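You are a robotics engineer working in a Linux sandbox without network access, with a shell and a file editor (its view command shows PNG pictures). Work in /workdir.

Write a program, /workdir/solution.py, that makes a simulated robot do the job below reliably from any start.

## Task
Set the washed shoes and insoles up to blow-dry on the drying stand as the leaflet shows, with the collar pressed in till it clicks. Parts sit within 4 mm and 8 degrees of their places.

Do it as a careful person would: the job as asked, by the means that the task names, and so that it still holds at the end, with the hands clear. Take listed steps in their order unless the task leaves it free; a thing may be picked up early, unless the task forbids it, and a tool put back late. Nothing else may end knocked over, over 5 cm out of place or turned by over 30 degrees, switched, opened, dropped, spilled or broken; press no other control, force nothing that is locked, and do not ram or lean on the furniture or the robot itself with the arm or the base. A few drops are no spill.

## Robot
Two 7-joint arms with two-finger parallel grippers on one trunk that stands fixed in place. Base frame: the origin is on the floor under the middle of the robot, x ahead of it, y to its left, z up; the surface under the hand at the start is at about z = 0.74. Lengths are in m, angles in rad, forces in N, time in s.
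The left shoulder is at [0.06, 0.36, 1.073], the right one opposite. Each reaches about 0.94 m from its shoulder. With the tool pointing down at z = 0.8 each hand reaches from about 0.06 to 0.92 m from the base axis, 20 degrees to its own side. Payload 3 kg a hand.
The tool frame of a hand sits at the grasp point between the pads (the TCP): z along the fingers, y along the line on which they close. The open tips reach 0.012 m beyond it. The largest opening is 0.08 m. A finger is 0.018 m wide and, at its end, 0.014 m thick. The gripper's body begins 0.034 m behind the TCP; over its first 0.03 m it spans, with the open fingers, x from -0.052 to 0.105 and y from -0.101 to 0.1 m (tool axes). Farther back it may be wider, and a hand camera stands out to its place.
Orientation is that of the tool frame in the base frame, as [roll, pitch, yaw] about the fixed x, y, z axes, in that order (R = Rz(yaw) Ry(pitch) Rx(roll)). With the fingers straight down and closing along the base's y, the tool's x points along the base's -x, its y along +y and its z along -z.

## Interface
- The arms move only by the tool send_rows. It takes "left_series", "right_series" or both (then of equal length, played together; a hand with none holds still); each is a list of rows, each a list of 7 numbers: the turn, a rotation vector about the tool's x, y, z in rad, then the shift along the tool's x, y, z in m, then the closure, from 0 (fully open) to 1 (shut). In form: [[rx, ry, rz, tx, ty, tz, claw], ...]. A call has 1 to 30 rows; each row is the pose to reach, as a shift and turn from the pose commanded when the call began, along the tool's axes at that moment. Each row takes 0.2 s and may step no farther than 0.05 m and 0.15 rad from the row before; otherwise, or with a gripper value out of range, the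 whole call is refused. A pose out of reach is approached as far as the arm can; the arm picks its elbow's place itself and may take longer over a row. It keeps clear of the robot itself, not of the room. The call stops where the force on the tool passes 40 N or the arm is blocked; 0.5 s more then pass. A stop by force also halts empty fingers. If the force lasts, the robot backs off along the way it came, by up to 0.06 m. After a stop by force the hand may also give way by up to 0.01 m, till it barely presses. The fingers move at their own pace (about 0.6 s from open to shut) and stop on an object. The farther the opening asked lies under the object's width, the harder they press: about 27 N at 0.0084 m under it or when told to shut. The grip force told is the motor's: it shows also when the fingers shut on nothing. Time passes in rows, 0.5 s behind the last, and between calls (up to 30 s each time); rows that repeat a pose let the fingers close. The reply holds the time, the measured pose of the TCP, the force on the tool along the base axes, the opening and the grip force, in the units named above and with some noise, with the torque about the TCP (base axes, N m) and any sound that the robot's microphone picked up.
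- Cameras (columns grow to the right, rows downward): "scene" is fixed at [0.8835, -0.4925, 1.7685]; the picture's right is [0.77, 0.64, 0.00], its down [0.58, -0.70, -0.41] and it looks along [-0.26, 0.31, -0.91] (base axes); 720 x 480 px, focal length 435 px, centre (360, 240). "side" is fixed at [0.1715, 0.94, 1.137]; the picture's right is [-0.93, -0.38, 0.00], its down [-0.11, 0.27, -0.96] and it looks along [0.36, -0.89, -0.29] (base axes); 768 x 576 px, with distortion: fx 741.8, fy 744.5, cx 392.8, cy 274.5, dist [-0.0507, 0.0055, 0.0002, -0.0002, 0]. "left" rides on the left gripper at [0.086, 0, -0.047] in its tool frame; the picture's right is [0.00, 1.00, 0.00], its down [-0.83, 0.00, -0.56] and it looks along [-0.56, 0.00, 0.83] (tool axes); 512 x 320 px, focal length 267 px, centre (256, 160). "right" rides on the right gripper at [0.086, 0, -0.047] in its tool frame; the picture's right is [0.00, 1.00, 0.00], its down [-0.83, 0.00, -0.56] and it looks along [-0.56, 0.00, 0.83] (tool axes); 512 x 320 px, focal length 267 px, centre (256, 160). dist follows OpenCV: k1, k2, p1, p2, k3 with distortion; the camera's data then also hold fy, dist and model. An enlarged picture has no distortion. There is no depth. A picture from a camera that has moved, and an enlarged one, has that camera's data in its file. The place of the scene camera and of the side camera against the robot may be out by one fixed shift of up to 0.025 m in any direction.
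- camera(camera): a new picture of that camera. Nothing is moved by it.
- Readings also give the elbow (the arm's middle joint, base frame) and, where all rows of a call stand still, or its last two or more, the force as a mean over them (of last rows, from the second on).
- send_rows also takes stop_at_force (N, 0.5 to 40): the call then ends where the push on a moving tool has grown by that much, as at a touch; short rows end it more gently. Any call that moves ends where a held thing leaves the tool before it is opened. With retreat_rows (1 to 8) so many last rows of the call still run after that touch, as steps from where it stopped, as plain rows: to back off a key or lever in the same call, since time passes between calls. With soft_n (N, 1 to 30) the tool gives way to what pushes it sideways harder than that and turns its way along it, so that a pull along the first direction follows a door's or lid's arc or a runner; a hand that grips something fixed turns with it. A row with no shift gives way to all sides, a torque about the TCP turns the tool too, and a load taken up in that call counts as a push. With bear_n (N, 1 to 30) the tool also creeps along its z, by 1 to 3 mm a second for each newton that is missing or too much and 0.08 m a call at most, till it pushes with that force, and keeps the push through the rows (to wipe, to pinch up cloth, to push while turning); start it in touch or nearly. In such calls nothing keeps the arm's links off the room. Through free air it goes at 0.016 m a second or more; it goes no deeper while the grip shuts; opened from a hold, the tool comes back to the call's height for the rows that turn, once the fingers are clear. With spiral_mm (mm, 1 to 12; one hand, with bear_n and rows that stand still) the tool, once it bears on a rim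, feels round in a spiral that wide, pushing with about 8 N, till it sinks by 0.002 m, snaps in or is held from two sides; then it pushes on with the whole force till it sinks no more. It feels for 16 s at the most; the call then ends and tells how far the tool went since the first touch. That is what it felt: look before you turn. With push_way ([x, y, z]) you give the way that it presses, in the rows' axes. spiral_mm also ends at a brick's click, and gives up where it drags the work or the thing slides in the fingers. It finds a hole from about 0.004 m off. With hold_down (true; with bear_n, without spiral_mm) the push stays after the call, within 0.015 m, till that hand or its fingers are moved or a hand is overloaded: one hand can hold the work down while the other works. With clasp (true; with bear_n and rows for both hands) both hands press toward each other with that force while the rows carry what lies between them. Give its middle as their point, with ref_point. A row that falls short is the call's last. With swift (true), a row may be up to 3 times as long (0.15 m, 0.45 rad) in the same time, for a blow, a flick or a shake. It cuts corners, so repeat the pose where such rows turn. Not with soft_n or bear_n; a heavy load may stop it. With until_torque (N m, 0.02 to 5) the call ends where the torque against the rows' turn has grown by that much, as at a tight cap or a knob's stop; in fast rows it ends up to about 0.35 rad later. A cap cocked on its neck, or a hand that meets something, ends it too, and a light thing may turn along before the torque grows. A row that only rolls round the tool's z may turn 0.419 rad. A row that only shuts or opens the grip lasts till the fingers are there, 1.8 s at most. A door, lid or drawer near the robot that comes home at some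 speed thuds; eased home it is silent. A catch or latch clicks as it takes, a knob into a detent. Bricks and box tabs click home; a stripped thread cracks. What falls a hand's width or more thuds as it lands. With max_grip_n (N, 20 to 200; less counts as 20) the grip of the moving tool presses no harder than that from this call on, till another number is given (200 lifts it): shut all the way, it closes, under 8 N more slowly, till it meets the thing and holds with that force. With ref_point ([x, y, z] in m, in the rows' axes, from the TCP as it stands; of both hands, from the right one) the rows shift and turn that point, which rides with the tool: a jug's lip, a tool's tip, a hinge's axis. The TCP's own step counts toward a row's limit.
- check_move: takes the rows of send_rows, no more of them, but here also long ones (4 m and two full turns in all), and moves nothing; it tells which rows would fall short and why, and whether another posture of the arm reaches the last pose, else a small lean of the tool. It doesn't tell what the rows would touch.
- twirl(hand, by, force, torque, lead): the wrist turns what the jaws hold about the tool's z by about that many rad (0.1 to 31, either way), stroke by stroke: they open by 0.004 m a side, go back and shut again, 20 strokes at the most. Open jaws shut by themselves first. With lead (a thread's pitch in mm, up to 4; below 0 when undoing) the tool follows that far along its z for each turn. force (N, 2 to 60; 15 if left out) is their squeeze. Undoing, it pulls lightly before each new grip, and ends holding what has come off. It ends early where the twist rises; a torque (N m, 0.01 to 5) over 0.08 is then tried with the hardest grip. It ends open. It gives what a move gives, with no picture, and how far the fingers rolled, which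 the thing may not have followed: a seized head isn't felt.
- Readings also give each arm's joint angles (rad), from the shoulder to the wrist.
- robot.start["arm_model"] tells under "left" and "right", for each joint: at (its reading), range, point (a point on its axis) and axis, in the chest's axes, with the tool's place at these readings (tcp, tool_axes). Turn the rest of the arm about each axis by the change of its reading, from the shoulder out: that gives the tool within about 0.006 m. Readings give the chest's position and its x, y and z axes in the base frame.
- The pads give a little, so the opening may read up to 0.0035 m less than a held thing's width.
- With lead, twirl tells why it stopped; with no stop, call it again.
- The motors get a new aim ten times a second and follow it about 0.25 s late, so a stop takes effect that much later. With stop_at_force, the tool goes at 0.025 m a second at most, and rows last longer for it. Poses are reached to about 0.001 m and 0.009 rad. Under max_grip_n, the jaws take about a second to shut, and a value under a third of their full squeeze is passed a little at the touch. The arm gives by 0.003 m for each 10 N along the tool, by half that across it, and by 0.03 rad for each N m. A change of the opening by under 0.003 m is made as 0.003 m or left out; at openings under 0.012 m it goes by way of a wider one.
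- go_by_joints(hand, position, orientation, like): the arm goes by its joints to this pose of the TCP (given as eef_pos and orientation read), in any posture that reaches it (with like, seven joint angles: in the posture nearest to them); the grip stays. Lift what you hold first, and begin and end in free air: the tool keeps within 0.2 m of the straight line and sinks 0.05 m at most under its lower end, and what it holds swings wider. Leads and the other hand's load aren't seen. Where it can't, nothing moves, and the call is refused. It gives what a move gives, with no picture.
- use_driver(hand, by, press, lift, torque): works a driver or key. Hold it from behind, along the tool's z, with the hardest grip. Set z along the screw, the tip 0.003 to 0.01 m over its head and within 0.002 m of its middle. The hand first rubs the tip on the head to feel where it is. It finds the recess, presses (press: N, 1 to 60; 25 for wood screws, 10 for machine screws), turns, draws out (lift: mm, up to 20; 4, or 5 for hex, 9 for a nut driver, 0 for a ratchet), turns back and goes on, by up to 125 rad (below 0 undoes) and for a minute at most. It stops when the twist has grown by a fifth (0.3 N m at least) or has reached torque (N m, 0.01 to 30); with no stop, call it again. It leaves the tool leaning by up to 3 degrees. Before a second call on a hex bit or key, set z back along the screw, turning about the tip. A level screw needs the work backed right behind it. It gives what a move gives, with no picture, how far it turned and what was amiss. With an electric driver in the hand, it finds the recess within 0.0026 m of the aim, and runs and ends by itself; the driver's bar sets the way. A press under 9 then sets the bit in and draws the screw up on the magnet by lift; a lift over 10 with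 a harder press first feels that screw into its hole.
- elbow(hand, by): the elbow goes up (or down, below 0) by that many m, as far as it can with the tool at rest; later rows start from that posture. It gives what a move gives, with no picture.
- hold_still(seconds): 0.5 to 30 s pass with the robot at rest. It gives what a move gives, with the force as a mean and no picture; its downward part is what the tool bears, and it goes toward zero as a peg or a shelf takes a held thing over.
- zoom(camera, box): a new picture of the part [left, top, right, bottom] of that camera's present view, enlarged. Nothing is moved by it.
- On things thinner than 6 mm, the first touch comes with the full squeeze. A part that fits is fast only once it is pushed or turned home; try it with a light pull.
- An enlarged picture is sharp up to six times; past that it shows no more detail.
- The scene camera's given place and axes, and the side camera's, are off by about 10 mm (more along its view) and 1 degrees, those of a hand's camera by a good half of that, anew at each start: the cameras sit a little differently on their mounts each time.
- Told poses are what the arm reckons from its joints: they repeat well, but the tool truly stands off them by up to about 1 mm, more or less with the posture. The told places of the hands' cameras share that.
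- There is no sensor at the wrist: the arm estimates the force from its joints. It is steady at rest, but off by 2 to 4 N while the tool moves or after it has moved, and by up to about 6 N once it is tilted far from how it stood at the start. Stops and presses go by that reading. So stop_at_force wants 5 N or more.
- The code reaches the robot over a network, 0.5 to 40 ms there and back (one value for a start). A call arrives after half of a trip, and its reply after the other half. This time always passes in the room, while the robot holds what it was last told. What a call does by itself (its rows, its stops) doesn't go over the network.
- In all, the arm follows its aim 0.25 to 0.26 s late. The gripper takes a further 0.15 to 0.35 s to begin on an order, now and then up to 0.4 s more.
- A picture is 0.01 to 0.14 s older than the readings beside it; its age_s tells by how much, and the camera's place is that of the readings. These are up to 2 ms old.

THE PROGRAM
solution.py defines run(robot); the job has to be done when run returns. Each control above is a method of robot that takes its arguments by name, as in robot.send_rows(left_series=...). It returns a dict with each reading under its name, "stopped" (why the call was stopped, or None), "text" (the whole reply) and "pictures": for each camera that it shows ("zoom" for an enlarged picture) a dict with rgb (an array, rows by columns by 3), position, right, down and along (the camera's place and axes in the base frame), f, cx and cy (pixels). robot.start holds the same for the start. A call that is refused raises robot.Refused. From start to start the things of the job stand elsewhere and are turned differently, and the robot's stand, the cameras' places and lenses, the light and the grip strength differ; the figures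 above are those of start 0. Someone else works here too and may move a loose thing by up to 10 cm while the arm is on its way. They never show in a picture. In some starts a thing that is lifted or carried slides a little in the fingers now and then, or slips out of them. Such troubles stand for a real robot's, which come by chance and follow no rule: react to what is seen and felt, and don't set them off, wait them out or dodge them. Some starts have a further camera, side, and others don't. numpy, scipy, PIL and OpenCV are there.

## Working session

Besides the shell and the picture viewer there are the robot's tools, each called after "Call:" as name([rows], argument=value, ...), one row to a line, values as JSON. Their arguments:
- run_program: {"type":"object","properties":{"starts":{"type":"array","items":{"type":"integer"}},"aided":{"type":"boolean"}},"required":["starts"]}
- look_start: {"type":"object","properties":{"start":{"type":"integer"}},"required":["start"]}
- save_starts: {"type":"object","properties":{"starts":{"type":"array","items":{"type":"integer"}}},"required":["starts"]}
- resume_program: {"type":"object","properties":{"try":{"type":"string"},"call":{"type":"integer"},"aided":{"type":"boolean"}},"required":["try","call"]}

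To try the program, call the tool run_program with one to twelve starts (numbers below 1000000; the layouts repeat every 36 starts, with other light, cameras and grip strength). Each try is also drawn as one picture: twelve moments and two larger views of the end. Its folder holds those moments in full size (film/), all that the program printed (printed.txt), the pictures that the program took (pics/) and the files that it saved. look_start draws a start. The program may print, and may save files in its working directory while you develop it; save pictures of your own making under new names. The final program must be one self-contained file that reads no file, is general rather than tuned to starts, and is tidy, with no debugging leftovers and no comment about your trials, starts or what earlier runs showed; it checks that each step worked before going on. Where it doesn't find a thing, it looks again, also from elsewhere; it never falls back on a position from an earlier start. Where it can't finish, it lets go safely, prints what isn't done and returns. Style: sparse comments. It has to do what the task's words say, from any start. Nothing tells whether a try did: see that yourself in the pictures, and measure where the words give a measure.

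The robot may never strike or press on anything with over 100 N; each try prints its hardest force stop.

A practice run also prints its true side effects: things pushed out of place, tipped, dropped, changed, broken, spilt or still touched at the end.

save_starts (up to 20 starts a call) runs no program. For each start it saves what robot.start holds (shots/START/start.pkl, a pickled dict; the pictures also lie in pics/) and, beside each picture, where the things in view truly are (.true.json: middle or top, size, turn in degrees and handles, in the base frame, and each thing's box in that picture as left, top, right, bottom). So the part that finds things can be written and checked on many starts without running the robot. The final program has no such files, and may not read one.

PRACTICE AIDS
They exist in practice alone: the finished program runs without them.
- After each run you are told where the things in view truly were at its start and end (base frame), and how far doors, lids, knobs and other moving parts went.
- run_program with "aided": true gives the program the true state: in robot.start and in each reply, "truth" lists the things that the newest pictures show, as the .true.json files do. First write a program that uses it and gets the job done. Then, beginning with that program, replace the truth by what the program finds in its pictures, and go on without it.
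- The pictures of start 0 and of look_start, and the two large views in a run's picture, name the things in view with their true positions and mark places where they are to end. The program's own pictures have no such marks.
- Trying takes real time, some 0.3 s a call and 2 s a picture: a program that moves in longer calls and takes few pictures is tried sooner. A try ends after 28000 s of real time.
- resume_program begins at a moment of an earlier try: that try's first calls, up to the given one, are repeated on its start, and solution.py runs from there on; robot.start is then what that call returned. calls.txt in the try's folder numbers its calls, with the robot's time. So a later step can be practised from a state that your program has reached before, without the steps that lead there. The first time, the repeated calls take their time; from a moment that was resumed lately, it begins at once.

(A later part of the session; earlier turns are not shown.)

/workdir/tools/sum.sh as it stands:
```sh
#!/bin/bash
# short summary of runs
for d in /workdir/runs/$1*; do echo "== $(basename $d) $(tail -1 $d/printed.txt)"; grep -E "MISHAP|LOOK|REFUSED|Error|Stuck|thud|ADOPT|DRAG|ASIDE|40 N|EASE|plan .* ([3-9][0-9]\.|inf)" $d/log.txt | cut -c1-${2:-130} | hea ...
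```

View /workdir/start0/pics/000_scene.png

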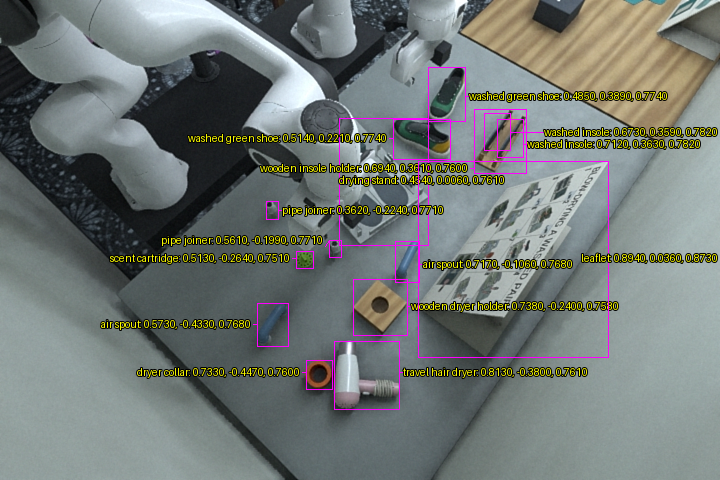

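```bash
cd /workdir; grep -H "TRUE spout" runs/05[2-9]*/log.txt runs/06*/log.txt | grep -v "56.5" | sed 's/runs.//; s/.log.txt:[^]]*]//' | tail -70; grep -h "TRUE joiner" runs/05[2-9]*/log.txt runs/06*/log.txt | grep -v "\-18" | tail -8; grep -n "def spout_mesh" -A14 src/a_geometry.py;  grep -n "def joiner_mesh" -A6 src/a_geometry.py; grep -n "def stand_mesh" -A16 src/a_geometry.py
```

```text
052_start109 TRUE spout [-3.   2.  -2.5] -1.0 4
052_start109 TRUE spout [-3.6  2.1 -2.5] -1.0 4
052_start110 TRUE spout [-2.6  0.5 -2.5] 1.0 4
052_start110 TRUE spout [-2.7  1.5 -2.5] -1.0 4
052_start112 TRUE spout [-3.   1.4 -2.5] 0.0 4
052_start112 TRUE spout [-3.4  1.5 -2.5] -2.0 4
052_start113 TRUE spout [-2.4  2.3 -2.5] -3.0 4
052_start113 TRUE spout [-2.   2.3 -2.5] -2.0 4
052_start114 TRUE spout [-2.5  0.3 -2.5] -1.0 4
052_start114 TRUE spout [-1.5  1.3 -2.5] -1.0 4
052_start115 TRUE spout [-2.7 -0.1 -2.5] 0.0 4
052_start115 TRUE spout [-2.7 -0.  -2.5] -1.0 4
052_start116 TRUE spout [-2.2  0.4 -2.5] -1.0 4
052_start116 TRUE spout [-3.1 -0.6 -2.5] 0.0 4
052_start117 TRUE spout [-3.   0.2 -2.5] 1.0 4
052_start117 TRUE spout [-3.5  0.2 -2.5] 0.0 4
052_start118 TRUE spout [-2.7 -0.3 -2.5] 0.0 4
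052_start118 TRUE spout [-3.2 -0.2 -2.5] 0.0 4
052_start119 TRUE spout [-3.  -1.3 -2.5] 2.0 4
052_start119 TRUE spout [-2.9 -1.8 -2.5] 1.0 4
052_start120 TRUE spout [-3.   0.9 -2.5] -2.0 4
052_start120 TRUE spout [-2.7  0.1 -2.5] 0.0 4
052_start122 TRUE spout [-2.2 -0.8 -2.5] 0.0 4
052_start122 TRUE spout [-3.5  1.3 -2.5] -2.0 4
057_start121 TRUE spout [-2.5  0.6 -2.5] 0.0 4
057_start121 TRUE spout [-2.8  1.3 -2.5] -2.0 4
057_start123 TRUE spout [-3.6 -0.1 -2.5] 0.0 4
057_start123 TRUE spout [-2.8  1.1 -2.5] -2.0 4
057_start124 TRUE spout [-3.3  0.4 -2.5] 0.0 4
057_start124 TRUE spout [-2.8 -0.2 -2.5] 1.0 4
057_start125 TRUE spout [-2.6  1.9 -2.5] -2.0 4
057_start125 TRUE spout [-1.7  1.1 -2.5] -2.0 4
057_start126 TRUE spout [-3.  -0.  -2.5] -1.0 4
057_start126 TRUE spout [-3.3  0.  -2.5] 0.0 4
057_start127 TRUE spout [-2.3  0.1 -2.5] -1.0 4
057_start127 TRUE spout [-2.4 -0.9 -2.5] 0.0 4
057_start128 TRUE spout [-2.9  0.8 -2.5] -1.0 4
057_start128 TRUE spout [-3.4 -0.  -2.5] -1.0 4
057_start129 TRUE spout [-2.5 -0.4 -2.5] 1.0 4
057_start129 TRUE spout [-2.9  0.7 -2.5] -1.0 4
057_start130 TRUE spout [-3.2  1.  -2.5] -1.0 4
057_start130 TRUE spout [-2.1  1.  -2.5] -1.0 4
057_start131 TRUE spout [-3.5  0.2 -2.5] 0.0 4
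057_start131 TRUE spout [-3.   0.2 -2.5] 0.0 4
057_start144 TRUE spout [-2.5 -1.2 -2.5] 2.0 4
057_start144 TRUE spout [-2.  -0.9 -2.5] 1.0 4
057_start147 TRUE spout [-2.6  2.7 -2.5] -2.0 4
057_start147 TRUE spout [-2.6  1.7 -2.5] -2.0 4
062_start145 TRUE spout [-2.7  1.7 -2.5] -1.0 4
062_start145 TRUE spout [-2.2 -0.1 -2.5] 1.0 4
062_start146 TRUE spout [-2.5  1.3 -2.5] 0.0 4
062_start146 TRUE spout [-2.8  0.3 -2.5] 1.0 4
062_start148 TRUE spout [-2.9  1.6 -2.5] -1.0 4
062_start148 TRUE spout [-2.6  0.6 -2.5] 0.0 4
062_start149 TRUE spout [-2.4  0.3 -2.5] -1.0 4
062_start149 TRUE spout [-2.1  1.3 -2.5] -1.0 4
062_start150 TRUE spout [-2.8 -0.  -2.5] 0.0 4
062_start150 TRUE spout [-2.6 -1.  -2.5] 1.0 4
062_start151 TRUE spout [-3.6 -0.3 -2.5] 0.0 4
062_start151 TRUE spout [-3.9  0.7 -2.5] -1.0 4
062_start152 TRUE spout [-2.8  0.6 -2.5] 0.0 4
062_start152 TRUE spout [-3.7  0.7 -2.5] 0.0 4
062_start153 TRUE spout [-2.3  0.7 -2.5] 0.0 4
062_start153 TRUE spout [-1.6 -0.3 -2.5] 2.0 4
064_start33 TRUE spout [-3.1  0.7 -2.5] 0.0 4
064_start33 TRUE spout [-3.6  0.2 -2.5] 0.0 4
[1168 1690s] TRUE joiner [-1.1  0.7 -0. ] 0 2
[1168 1690s] TRUE joiner [-1.4  0.7 -0. ] 0 3
[1629 2230s] TRUE joiner [-1.3  0.7  0. ] 0 2
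[1629 2230s] TRUE joiner [-1.2 -0.3  0. ] 0 3
[1197 1752s] TRUE joiner [-0.8 -0.   0. ] 0 3
[1197 1752s] TRUE joiner [-0.1  1.   0. ] 0 2
[805 1094s] TRUE joiner [-1.3  0.4 -0. ] 0 3
[805 1094s] TRUE joiner [-0.9  0.1 -0. ] 0 3
263:def spout_mesh():
264-    arc = np.linspace(0, np.pi / 2, 6)
265-    way = [(37.5, 26, 0, 11), *[(28.1 + 9.4 * np.cos(a), 36.6 + 9.4 * np.sin(a), a, 11) for a in arc],
266-           *[(-31.2 - 9.4 * np.sin(a), 36.6 + 9.4 * np.cos(a), a + np.pi / 2, 11) for a in arc],
267-           (-40.6, 19, np.pi, 11), (-40.6, 0, np.pi, 8.4), (-40.6, 0, np.pi, 0)]
268-    tube = [apply(shift(x, 0, z) @ turn(y=-np.degrees(a)), lathe([(r, 0)], '', sides=20)[0][0]) for x, z, a, r in way]
269-    return Mesh(lathe([(0, 0), (14, 0), (14, 26), (0, 26)], 'wwb', 37.5), (tube, 'b'))
270-
271-
272-def cartridge_mesh():
273-    holes = [lathe([(2.35, 6.05), (0, 6.05)], 'k', 16.6 * np.cos(a), 16.6 * np.sin(a), 8)
274-             for a in np.arange(12) * np.pi / 6]
275-    return Mesh(lathe([(0, 0), (22.1, 0), (22.1, 6), (0, 6)], 'l'), block(0, 0, 9.8, 2.9, (6, 22.5), 'l'), *holes)
276-
277-
258:def joiner_mesh():
259-    return Mesh(lathe([(0, 0), (9, 0), (10, 1), (10, 24), (14.5, 24), (14.5, 38), (10, 38), (10, 61), (9.2, 62),
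260-                       (7.7, 62), (0, 62)], 'wwwwwwwwwk'))
261-
262-
263-def spout_mesh():
264-    arc = np.linspace(0, np.pi / 2, 6)
212:def stand_mesh():
213-    a = np.arange(9) * np.pi / 8
214-    widths = (0, 19.1, 28, 28.8, 30.7, 36.3, 32.2, 18.6, 0)
215-    sole = mirrored(np.c_[0 * a, widths, 0 * a], 48)
216-    sole[:, 0] = 93.75 * np.cos(np.arange(48) * np.pi / 24)
217-    corners = np.array([(168, -70, 0), (168, 70, 0), (48, 70, 0), (48, -70, 0), (168, -70, 0)])
218-    box = np.roll(np.vstack([np.linspace(a, b, 6, endpoint=False) for a, b in zip(corners, corners[1:])]), -3, 0)
219-    well = lathe([(23, 42), (23, 18.1), (0, 18.1)], '', 132)[0]
220-    parts = [block(0, 0, 170, 115, (0, 12), 'w'), ([box + z * UP for z in (12, 18, 42)] + well, 'kttkk'),
221-             block(-164, 0, 1.5, 80.5, (12, 33), 'w')]
222-    parts += [block(-55.4, y, 84.9, 1.7, (12, 17), 'w') for y in (-88, 0, 88)]
223-    for side in (-1, 1):
224-        parts.append(lathe([(10.25, 42.05), (0, 42.05)], 'k', 68, side * 44))
225-        parts.append(([k * sole + (-62.25, side * 44.3, 12.3) for k in (1, 0)], 'f'))
226-        parts += slot(side * 102.4, 12, (-15.3, -110.6), (30.9, -151.8), 'w')
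227-    return Mesh(*parts)
228-
```

Call:
run_program(starts=[30,66], aided=true)

```text
start 30: the program ran to its end; ended at 1080 s after 703 calls; force stops 0; side effects: none; picture: runs/065_start30/film.png
truly, at the start (base frame, m): drying stand middle [0.662, -0.09, 0.761], turned -93.0 degrees; washed green shoe middle [0.386, 0.125, 0.774], turned -154.0 degrees; washed insole middle [0.729, 0.241, 0.782], turned -85.0 degrees; pipe joiner middle [0.928, -0.293, 0.771], turned -167.0 degrees; air spout middle [0.505, -0.511, 0.768], turned 129.0 degrees; washed green shoe middle [0.637, 0.218, 0.774], turned -85.0 degrees; washed insole middle [0.769, 0.244, 0.782], turned -85.0 degrees; pipe joiner middle [0.442, -0.246, 0.771], turned -148.0 degrees; air spout middle [0.412, -0.144, 0.768], turned -1.0 degrees; scent cartridge middle [0.586, -0.357, 0.751], turned 10.0 degrees; travel hair dryer middle [0.718, -0.382, 0.817], turned -89.0 degrees; dryer collar middle [0.507, -0.344, 0.76], turned -177.0 degrees; wooden insole holder middle [0.751, 0.243, 0.76], turned -85.0 degrees; leaflet middle [0.93, -0.042, 0.873], turned -89.0 degrees; wooden dryer holder middle [0.717, -0.337, 0.758], turned -89.0 degrees
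truly, at the end (base frame, m): drying stand middle [0.662, -0.09, 0.761], turned -93.0 degrees; washed green shoe middle [0.708, -0.033, 0.786], turned -92.0 degrees; washed insole middle [0.561, -0.028, 0.784], turned -93.0 degrees; air spout middle [0.505, -0.511, 0.768], turned 129.0 degrees; washed green shoe middle [0.621, -0.029, 0.786], turned -92.0 degrees; washed insole middle [0.765, -0.035, 0.784], turned -93.0 degrees; pipe joiner middle [0.703, -0.16, 0.789], turned -152.0 degrees; air spout middle [0.412, -0.144, 0.768], turned -1.0 degrees; scent cartridge middle [0.586, -0.357, 0.751], turned 10.0 degrees; travel hair dryer middle [0.718, -0.382, 0.817], turned -89.0 degrees; dryer collar middle [0.507, -0.344, 0.76], turned -177.0 degrees; wooden dryer holder middle [0.717, -0.337, 0.758], turned -89.0 degrees
Cannot go on: there is no way to bring the joiner to its place
Not in place: joiner, spout, spout, cartridge, collar, dryer
sho 0.6/1/0 sho 1.1/1/0 ins 3.6/0/5 ins 2.5/0/5 joi 87.9/0/0 joi 0.2/0/0 spo 214.1/92/0 spo 299.0/92/0 car 153.2/-77/0 col 195.7/0/0 dry 139.2/4/2
real 563 robot 1080 calls 702 q3 0.59

start 66: the program ran to its end; ended at 1211 s after 761 calls; force stops 0; side effects: none; picture: runs/065_start66/film.png
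truly, at the start (base frame, m): drying stand middle [0.662, -0.09, 0.761], turned -93.0 degrees; washed green shoe middle [0.386, 0.124, 0.774], turned -154.0 degrees; washed insole middle [0.729, 0.241, 0.782], turned -85.0 degrees; pipe joiner middle [0.928, -0.293, 0.771], turned -167.0 degrees; air spout middle [0.505, -0.511, 0.768], turned 129.0 degrees; washed green shoe middle [0.637, 0.218, 0.774], turned -85.0 degrees; washed insole middle [0.769, 0.244, 0.782], turned -85.0 degrees; pipe joiner middle [0.442, -0.246, 0.771], turned -148.0 degrees; air spout middle [0.412, -0.145, 0.768], turned -1.0 degrees; scent cartridge middle [0.586, -0.357, 0.751], turned 10.0 degrees; travel hair dryer middle [0.717, -0.382, 0.817], turned -89.0 degrees; dryer collar middle [0.507, -0.344, 0.76], turned -177.0 degrees; wooden dryer holder middle [0.717, -0.337, 0.758], turned -89.0 degrees; wooden insole holder middle [0.751, 0.243, 0.76], turned -85.0 degrees
truly, at the end (base frame, m): drying stand middle [0.662, -0.09, 0.761], turned -93.0 degrees; washed green shoe middle [0.709, -0.032, 0.786], turned -93.0 degrees; washed insole middle [0.561, -0.027, 0.784], turned -93.0 degrees; pipe joiner middle [0.928, -0.293, 0.771], turned -167.0 degrees; air spout middle [0.505, -0.511, 0.768], turned 129.0 degrees; washed green shoe middle [0.622, -0.028, 0.786], turned -92.0 degrees; washed insole middle [0.765, -0.034, 0.784], turned -93.0 degrees; pipe joiner middle [0.702, -0.161, 0.789], turned -148.0 degrees; air spout middle [0.412, -0.145, 0.768], turned -1.0 degrees; scent cartridge middle [0.586, -0.357, 0.751], turned 10.0 degrees; travel hair dryer middle [0.717, -0.382, 0.817], turned -89.0 degrees; dryer collar middle [0.507, -0.344, 0.76], turned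 -177.0 degrees; wooden dryer holder middle [0.717, -0.337, 0.758], turned -89.0 degrees
Cannot go on: there is no way to bring the joiner to its place
Not in place: joiner, spout, spout, cartridge, collar, dryer
sho 1.9/1/0 sho 1.1/0/0 ins 2.1/0/5 ins 1.9/0/5 joi 87.4/0/0 joi 1.1/0/0 spo 213.7/92/0 spo 298.6/92/0 car 153.0/-77/0 col 195.4/0/0 dry 138.7/4/2
real 627 robot 1210 calls 760 q3 0.81
```

```bash
cd /workdir; tools/sum.sh 065 150 14; grep -E "TRUE|END" runs/065_start30/log.txt | head -16; sed -n 1,200p src/f_plan.py
```

```text
== 065_start30 real 563 robot 1080 calls 702 q3 0.59
[265 356s] plan joiner inf 0 []
[265 356s] MISHAP there is no way to bring the joiner to its place
[294 402s] plan joiner inf 0 []
[294 402s] MISHAP there is no way to bring the joiner to its place
[321 449s] plan joiner inf 0 []
[321 449s] MISHAP there is no way to bring the joiner to its place
[348 494s] plan joiner inf 0 []
[348 494s] MISHAP there is no way to bring the joiner to its place
[375 541s] plan joiner inf 0 []
[375 541s] MISHAP there is no way to bring the joiner to its place
[402 585s] plan joiner inf 0 []
[402 585s] MISHAP there is no way to bring the joiner to its place
[429 629s] plan joiner inf 0 []
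[429 629s] MISHAP there is no way to bring the joiner to its place
== 065_start66 real 627 robot 1210 calls 760 q3 0.81
[78 122s] ADOPT
[87 135s] ADOPT
[251 347s] plan joiner inf 0 []
[251 347s] MISHAP there is no way to bring the joiner to its place
[280 392s] plan joiner inf 0 []
[280 392s] MISHAP there is no way to bring the joiner to its place
[308 440s] plan joiner inf 0 []
[308 440s] MISHAP there is no way to bring the joiner to its place
[340 494s] plan joiner inf 0 []
[340 494s] MISHAP there is no way to bring the joiner to its place
[372 549s] plan joiner inf 0 []
[372 549s] MISHAP there is no way to bring the joiner to its place
[404 602s] plan joiner inf 0 []
[404 602s] MISHAP there is no way to bring the joiner to its place
[702 1080s] END shoe [1.1 0.2]
[702 1080s] END shoe [1.  0.2]
[702 1080s] END insole [2.4 5.2]
[702 1080s] END insole [1.  4.7]
[702 1080s] END joiner None
[702 1080s] END joiner [0.5 0. ]
[702 1080s] END spout None
[702 1080s] END spout None
[702 1080s] END cartridge None
[702 1080s] END collar None
[702 1080s] END dryer None
[702 1080s] TRUE shoe [ 0.4 -0.1  0.5] 1.0 0
[702 1080s] TRUE shoe [ 0.3 -1.   0.5] 1.0 0
[702 1080s] TRUE insole [ 3.  -1.7  0.8] 0.0 5
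[702 1080s] TRUE insole [ 0.6 -2.4  0.8] 0.0 5
[702 1080s] TRUE joiner [-0.1 87.9  0. ] 0 0


# ---------------------------------------------------------------- planning

SIDES = ('left', 'right')
STANDOFF = 85
PARK = {'left': shift(420, 500, 380) @ turn(z=-90) @ DOWN, 'right': shift(480, -400, 380) @ turn(z=-90) @ DOWN}


def other_side(side):
    return SIDES[side == 'left']


def bulk(side, T):
    """Middles of balls of 62 mm radius that fill the arm from the hand to the elbow."""
    _, wrist, elbow, _ = posture(side, T)
    return np.vstack([apply(T, [(0, 0, -155), (0, 0, -207)]), np.linspace(wrist, elbow, 6)])


class Table:
    """The table fills a corner of the room: walls stand at its back and on its right.

    Until its edges are measured the walls count as near.
    """
    DEPTH, WIDTH = 830, 1280

    def __init__(self):
        self.front, self.back, self.right, self.left = 200, 1000, -510, 780

    def measure(self, views):
        front, left = table_edges(views)
        if front is not None:
            self.front, self.back = front, front + self.DEPTH
        if left is not None:
            self.right, self.left = left - self.WIDTH, left

    def holds(self, points, margin=25):
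        x, y = points[..., 0], points[..., 1]
        return (abs(2 * x - self.front - self.back) < self.back - self.front - 2 * margin) & (
            abs(2 * y - self.right - self.left) < self.left - self.right - 2 * margin)


class Room:
    """What the hand, the wrist and a carried thing have to keep clear of."""

    def __init__(self, things, table, floor, setbacks, hands=None):
        """All below the height floor counts as taken.

        setbacks lists the tool poses that have led to trouble, each with its hand.
        hands gives the pose and opening of each hand as an obstacle to the other; by default they are parked.
        """
        self.table, self.floor, self.setbacks = table, floor, setbacks
        self.parts = [(t.middle, t.mesh.radius, apply(t.T, t.mesh.cloud)) for t in things]
        self.tree = cKDTree(np.vstack([[(0, 0, -1e3)], *[part[2] for part in self.parts]]), balanced_tree=False)
        self.hands = hands or {side: (PARK[side], WIDE) for side in SIDES}
        self.balls = {side: bulk(side, T) for side, (T, _) in self.hands.items()}

    def to_other_arm(self, side, T, opening, balls):
        others, (there, width) = self.balls[other_side(side)], self.hands[other_side(side)]
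        gap = min(cdist(balls, others).min() - 160, cdist(apply(T, hand_corners(opening)), others).min() - 62,
                  cdist(apply(there, hand_corners(width)), balls).min() - 62)
        if length(T[:3, 3] - there[:3, 3]) < 330:
            gap = min(gap, hand_gap(apply(inv(T) @ there, hand_mesh(round(width)).cloud[::3]), opening))
        return gap

    def to_walls(self, points):
        table = self.table
        return min(table.back - points[:, 0].max(), points[:, 1].min() - table.right, points[:, 2].min() - self.floor)

    def distances(self, points, limit):
        return np.minimum(self.tree.query(points, distance_upper_bound=limit)[0], limit)

    def to_things(self, points, limit=30):
        return self.distances(points, limit).min()

    def gap(self, side, T, opening, load=None):
        """The least clearance, up to 30 mm, with the tool at T; load holds points in the tool frame."""
        balls = bulk(side, T)
        gap = min(self.to_walls(apply(T, hand_corners(opening))), self.to_walls(balls[2:]) - 62,
                  self.to_things(balls[2:], 92) - 62, balls[-1, 1] - self.table.right - 125,
                  self.to_other_arm(side, T, opening, balls))
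        back, middle = inv(T), apply(T, (0, 0, -130))
        for centre, radius, points in self.parts:
            if gap > -5 and length(centre - middle) < radius + 215:
                gap = min(gap, hand_gap(apply(back, points), opening))
        if load is not None:
            points = apply(T, load)
            gap = min(gap, self.to_walls(points), self.to_things(points))
        return gap

    def route(self, arm, goal):
        """The lowest clear way of the hand to the goal."""
        side, start, opening, load = arm.side, arm.T, max(arm.opening, arm.gap), arm.load
        leave, arrive = (min(15, self.gap(side, T, opening, load)) - 2 for T in (start, goal))

        def raised(T, height, inward):
            back = unit((SHOULDER[side] - T[:3, 3]) * (1, 1, 0))
            return shift(*(inward * back + max(height - T[2, 3], 0) * UP)) @ T

        def shortfall(legs, bound):
            worst = 0
            for poses, need in legs:
                if not np.isfinite(strain(side, np.array(poses))).all():
                    worst = max(worst, 3)
                if (posture(side, np.array(poses))[3] > 718).any():
                    worst = max(worst, 12)
                for T in poses:
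                    if worst >= bound:
                        return worst
                    worst = max(worst, need - self.gap(side, T, opening, load))
            return worst

        def by(out, a, b):
            return [(between(start, out, 15, 6) + between(out, a, 22, 6), leave), (sweep(side, a, b), 22),
                    (between(b, goal, 22, 6), arrive)]

        def ways():
            if max(np.divide(apart(start, goal), (60, 20))) < 1:
                yield [(between(start, goal, 15, 6), min(leave, arrive))]
            exits = [start] if arm.held or leave > 12 else [start @ shift(z=-60), start]
            low = min(start[2, 3], goal[2, 3])
            for rise, inward in sorted(itertools.product((0, 25, 50, 80, 120, 170, 240), (0, 50, 120, -70)),
                                       key=lambda pair: np.abs(pair).sum()):
                for out in exits:
                    yield by(out, raised(out, low + rise, inward), raised(goal, low + rise, inward))
            for _ in range(80):
                if least > 8:
                    height = RANDOM.uniform(low, 460)
                    a, b = (shift(*RANDOM.normal(size=2) * spread) @ raised(T, height, 0)
                            for T, spread in ((exits[0], 90), (goal, 40)))
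                    yield by(exits[0], a, b)

        best, least = None, 18
        for legs in ways():
            missing = shortfall(legs, least)
            if missing < least:
                best, least = [T for poses, _ in legs for T in poses], missing
            if least <= 0:
                break
        if best is None:
            raise Mishap(f'no clear way for the {side} hand')
        return best

    def doubt(self, side, T):
        """The cost of the tool poses' likeness to those that have led to trouble."""
        squares = [(T - bad)[..., :3, :] ** 2 for hand, bad in self.setbacks if hand == side]
        return sum(7 * np.exp(-(square / (0.3, 0.3, 0.3, 3600)).sum((-2, -1))) for square in squares)

    def toll(self, side, T, opening, closed):
        """The cost of the tight spots when the hand comes to T along its fingers and lifts from there."""
        ways = [(T @ shift(z=-back), opening) for back in (0, 20, 50, STANDOFF)]
        ways += [(shift(z=rise) @ T, closed) for rise in (25, 55)]
        strains, gap = strain(side, np.array([way[0] for way in ways])), 30
        for where, width in ways:
            gap = min(gap, self.gap(side, where, width))
            if gap < 0.6 or np.isinf(strains).any():
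                return np.inf
        if gap < 12 and self.gap(side, T, closed) < 0.6:
            return np.inf
        return excess(11, gap, 3) + strains.max() - strains[0] + self.doubt(side, T)

    def viewpoint(self, side, target, distance, heading=None, slopes=(32, 44, 56), rate=None):
        """An easy and clear tool pose from which the hand's camera looks at the target, and its cost.

        rate, if given, tells what a tool pose adds to the cost.
        """
        tries = list(itertools.product(range(0, 360, 15), slopes, (1, 1.2, 1.5)))
        poses = np.array([turn(y=slope - 55.8, z=yaw) @ DOWN for yaw, slope, _ in tries])
        for T, (_, _, far) in zip(poses, tries):
            T[:3, 3] = target - apply(T @ CAMERA, (0, 0, far * distance))
        yaws, slopes, fars = np.transpose(tries)
        costs = strain(side, poses) + self.doubt(side, poses) + 8 * (fars - 1) + (slopes - slopes.min()) / 24
        costs += excess(0.1, posture(side, poses)[0][:, 5], 0.2)
        if heading is not None:
            costs += (wrap(np.radians(yaws - heading)) / 0.3) ** 2
        for k in np.flatnonzero(np.isfinite(costs)) if rate else ():
            costs[k] += rate(poses[k])
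        for k in np.argsort(costs):
            if np.isfinite(costs[k]) and self.gap(side, poses[k], WIDE) > 25:
                return costs[k], poses[k]
        return np.inf, None


class Stop:
    """A place where a thing can be taken up or put down, as the poses that it may have there and their costs.

    actual is the pose of a thing that stands there now, if the fingers may press it into one of the others.
    After rate, costs holds a lower bound for each pose, hand and grasp; check makes the best of them exact.
    """

    def __init__(self, kind, poses, costs=0, seat=None, base=None, actual=None):
        self.kind, self.seat, self.base, self.actual = kind, seat, base, actual
        self.poses = (np.array(poses)[:, None] @ kind.twins).reshape(-1, 4, 4)
        self.extra = np.repeat(np.zeros(len(poses)) + costs, len(kind.twins))

    def rate(self, holds):
        tools = self.poses[:, None] @ np.array([g.T for g in holds])
        fine = (tools[..., 2, :3] @ hand_corners(60).T).min(-1) + tools[..., 2, 3] > 1
        fine &= [not (g.spare and self.seat) for g in holds]
        self.holds, self.checked = holds, {}
```

```bash
cd /workdir; sed -n 200,340p src/f_plan.py; sed -n 1,135p src/a_geometry.py
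```

```text
        self.holds, self.checked = holds, {}
        self.costs = np.full((len(self.poses), 2, len(holds)), np.inf)
        for k, side in enumerate(SIDES):
            self.costs[:, k][fine] = strain(side, tools[fine])
        self.costs += self.extra[:, None, None]

    def check(self, room, side, g, taking):
        """Adds the clearance to the cost of the best pose for this hand and grasp; False if that was done before."""
        k = self.costs[:, side, g].argmin()
        if (k, side, g) in self.checked:
            return False
        grasp = self.holds[g]
        T, best = self.poses[k] @ grasp.T, (np.inf, None)
        openings = [(grasp.opening, 0), (grasp.width + 7, 1 + taking)]
        if self.actual is not None:
            openings += [(grasp.width + 11, 1), (grasp.width + 28, 1)]
        for opening, price in openings:
            if price < best[0] and (self.kind.admits(inv(self.actual) @ T, opening - 1.5) if self.actual is not None
                                    else not price or self.kind.admits(grasp.T, opening)):
                best = min(best, (room.toll(SIDES[side], T, opening, grasp.width) + price, opening), key=first)
        self.costs[k, side, g] += best[0]
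        self.checked[k, side, g] = best[1]
        return True

    def choice(self, side, g):
        """The thing's pose and the opening of the fingers."""
        k = self.costs[:, side, g].argmin()
        return self.poses[k], self.checked[k, side, g]


class InHand(Stop):
    """Where a chain begins if a hand has the thing already, in the last of the holds."""

    def __init__(self, arm):
        self.side = SIDES.index(arm.side)

    def rate(self, holds):
        self.costs = np.full((1, 2, len(holds)), np.inf)
        self.costs[0, self.side, -1] = 0

    def check(self, *_):
        return False


class Handover(Stop):
    """Where a chain begins if one hand takes the thing from the source and passes it to the other."""
    TURNS = np.array([turn(z=yaw) @ turn(y=tilt) @ turn(z=spin) @ DOWN for yaw in range(0, 360, 20)
                      for tilt in (20, 40, 60, 80, 95) for spin in range(0, 360, 30)])
    SPOTS = sorted(itertools.product((500,), (0, -120, 120), (200, 300)), key=lambda s: abs(s[1]) + 3 * s[2])

    def __init__(self, kind, source):
        self.kind, self.source = kind, source

    def rate(self, holds):
        self.source.rate(holds)
        self.holds, self.checked = holds, {}
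        tools = np.array([g.T for g in holds])
        self.takers = [k for k, g in enumerate(holds) if not g.spare]
        facing = np.einsum('gi,tli->gtl', tools[:, :3, 2], (self.kind.twins[:, None] @ tools[self.takers])[..., :3, 2])
        self.pairs = np.where(facing < 0.3, 22 + 3 * facing, np.inf) + np.array([g.cost for g in holds])[:, None, None]
        self.pairs = np.stack([self.pairs, self.pairs])
        self.costs = np.full((len(self.kind.twins), 2, len(holds)), np.inf)
        for side in (0, 1):
            self.costs[:, side, self.takers] = self.totals(side).min(0)

    def totals(self, side):
        """The costs by the giver's grasp, the twin and the taker's grasp."""
        return self.source.costs[:, 1 - side].min(0)[:, None, None] + self.pairs[side]

    def best(self, side, g):
        totals = self.totals(side)[..., self.takers.index(g)]
        return np.unravel_index(totals.argmin(), totals.shape)

    def check(self, room, side, g, _):
        pick, twin = self.best(side, g)
        if not self.source.check(room, 1 - side, pick, True):
            if (side, pick, twin, g) in self.checked:
                return False
            cost, self.checked[side, pick, twin, g] = self.meeting(room, side, self.holds[pick], twin, self.holds[g])
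            self.pairs[side, pick, twin, self.takers.index(g)] += cost
        self.costs[:, side, self.takers] = self.totals(side).min(0)
        return True

    def meeting(self, room, side, pick, twin, grasp):
        """The cost of passing the thing between these grasps, and the giver's pose for it."""
        giver, taker = SIDES[1 - side], SIDES[side]
        relative, gap = inv(pick.T) @ self.kind.twins[twin] @ grasp.T, 30
        for own, other in ((0, 0), (0, 25), (25, 0), (0, 55), (55, 0)):
            T = shift(z=other) @ inv(relative) @ shift(z=-own)
            for giving, taking in ((pick.opening, grasp.opening), (pick.width, grasp.width)):
                gap = min(gap, hand_gap(apply(T, hand_mesh(round(giving)).cloud[::3]), taking))
            if gap < 6:
                return np.inf, None
        for spot in self.SPOTS:
            poses = shift(*spot) @ self.TURNS
            ways = [(giver, poses), (giver, poses @ shift(z=-STANDOFF)),
                    (taker, poses @ relative), (taker, poses @ relative @ shift(z=-STANDOFF))]
            costs = sum(strain(arm, T) + excess(T[:, 2, 2], -0.5, 0.4) + room.doubt(arm, T) for arm, T in ways) / 2
            for k in np.argsort(costs)[:25]:
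                if np.isfinite(costs[k]) and all(room.gap(arm, T[k], WIDE) > 25 for arm, T in ways) and cdist(
                        bulk(giver, poses[k])[1:], bulk(taker, poses[k] @ relative)[1:]).min() > 230:
                    return costs[k] + excess(16, gap, 3), poses[k]
        return np.inf, None

    def choice(self, side, g):
        """The giver's grasp and pose, and the twin that the taker goes by."""
        pick, twin = self.best(side, g)
        return pick, self.checked[side, pick, twin, g], self.kind.twins[twin]


def cheapest(room, holds, stops, bound):
    """The best chain of up to three carries from the first stop to the second, as its cost and its carries.

    A carry is (from, to, side, grasp). Clearances are worked out only for chains that look best.
    """
    stops = [copy.copy(stop) for stop in stops]
    for stop in stops:
        stop.rate(holds)
    prices = np.tile([12 + g.cost for g in holds], 2)
    least = np.array([stop.costs.min(0).ravel() for stop in stops])
    legs = np.array([(least + row + prices).min(1) for row in least])
    np.fill_diagonal(legs, 0)
    while True:
        onward = legs.copy()
        onward[1:, 0] = np.inf
        totals = onward[0][:, None] + onward + onward[:, 1]
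        a, b = np.unravel_index(totals.argmin(), totals.shape)
        if not totals[a, b] < bound:
            return np.inf, []
        chain = list(dict.fromkeys([0, a, b, 1]))
        carries = [(m, n, *divmod((least[m] + least[n] + prices).argmin(), len(holds)))
                   for m, n in zip(chain, chain[1:])]
        for m, side, g in sorted((m, side, g) for *ends, side, g in carries for m in ends):
            if stops[m].check(room, side, g, m == 0):
                least[m] = stops[m].costs.min(0).ravel()
                legs[m] = legs[:, m] = (least + least[m] + prices).min(1)
                legs[m, m] = 0
                break
        else:
            return totals[a, b], [(stops[m], stops[n], side, g) for m, n, side, g in carries]
"""Sets the washed shoes and insoles up to blow-dry on the drying stand.

Lengths are in mm and heights count from the table top. Poses are 4 x 4 matrices.
"""
import contextlib
import copy
import functools
import itertools
import re

import cv2
import numpy as np
from scipy.interpolate import CubicSpline
from scipy.spatial import ConvexHull, cKDTree
from scipy.spatial.distance import cdist
from scipy.spatial.transform import Rotation

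TABLE = np.array([0, 0, 740.0])
UP = np.array([0, 0, 1.0])
DOWN = np.diag([-1.0, 1, -1, 1])


class Mishap(Exception):
    """A step did not go as planned; it may name a thing whose place is in doubt."""

    def __init__(self, text, thing=None):
        super().__init__(text)
        self.thing = thing


class Slip(Mishap):
    """A thing has left the fingers."""


class Jam(Mishap):
    """A held thing has run into something, which may have moved."""


class Stuck(Exception):
    """The job cannot go on."""


# ---------------------------------------------------------------- poses

def pose(rotation, position):
    T = np.eye(4)
    T[:3, :3], T[:3, 3] = rotation, position
    return T


def shift(x=0, y=0, z=0):
    return pose(np.eye(3), (x, y, z))


def turn(x=0, y=0, z=0):
    return pose(Rotation.from_euler('xyz', (x, y, z), degrees=True).as_matrix(), 0)


def twist(six):
    return pose(Rotation.from_rotvec(six[3:]).as_matrix(), six[:3])


def untwist(T):
    return np.r_[T[:3, 3], Rotation.from_matrix(T[:3, :3]).as_rotvec()]


inv = np.linalg.inv


def apply(T, points):
    return np.asarray(points) @ T[:3, :3].T + T[:3, 3]


def length(v):
    return np.sqrt(dot(v, v))


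def dot(a, b):
    return np.einsum('...i,...i', a, b)


def unit(v):
    return v / (length(v)[..., None] + 1e-12)


def wrap(angle):
    return (angle + np.pi) % (2 * np.pi) - np.pi


def heading_of(T):
    return np.degrees(np.arctan2(T[1, 0], T[0, 0]))


def apart(A, B):
    """Distance (mm) and angle (degrees) between two poses."""
    six = untwist(inv(A) @ B)
    return length(six[:3]), np.degrees(length(six[3:]))


def between(A, B, mm, degrees):
    """Poses from A (left out) straight to B, in steps no larger than those given."""
    six = untwist(inv(A) @ B)
    steps = max(1, int(np.ceil(max(np.divide(apart(A, B), (mm, degrees))))))
    return [A @ twist(six * (k + 1) / steps) for k in range(steps)]


# ---------------------------------------------------------------- shapes

class Mesh:
    """Quads lofted through rings of points; each quad has a colour letter."""

    def __init__(self, *lofts, crease=0.5):
        vertices, quads, colours, edges = [], [], [], []
        for rings, letters in lofts:
            rings = np.asarray(rings, float)
            m, n = rings.shape[:2]
            v = sum(map(len, vertices)) + np.arange(m * n).reshape(m, n)
            w = np.roll(v, -1, 1)
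            q = sum(map(len, quads)) + np.arange((m - 1) * n).reshape(m - 1, n)
            beside = np.vstack([q[0], q, q[-1]])
            vertices.append(rings.reshape(-1, 3))
            quads.append(np.stack([v[:-1], w[:-1], w[1:], v[1:]], -1).reshape(-1, 4))
            colours.append(np.broadcast_to(np.array(list(letters))[:, None], q.shape).ravel())
            edges.append(np.stack([v, w, beside[:-1], beside[1:]], -1).reshape(-1, 4))
            edges.append(np.stack([v[:-1], v[1:], np.roll(q, 1, 1), q], -1).reshape(-1, 4))
        self.vertices, quads, edges = np.vstack(vertices), np.vstack(quads), np.vstack(edges)
        self.colours = np.concatenate(colours)
        corners = self.vertices[quads]
        across = np.cross(corners[:, 2] - corners[:, 0], corners[:, 3] - corners[:, 1])
        self.middles, self.normals = corners.mean(1), unit(across)
        self.edges = edges[length(self.vertices[edges[:, 0]] - self.vertices[edges[:, 1]]) > 1e-3]
        a, b = self.edges[:, 2:].T
        self.sharp = (a == b) | (self.colours[a] != self.colours[b])
        self.sharp |= dot(self.normals[a], self.normals[b]) < crease
        triangles = np.vstack([corners[:, :3], corners[:, [0, 2, 3]]])
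```

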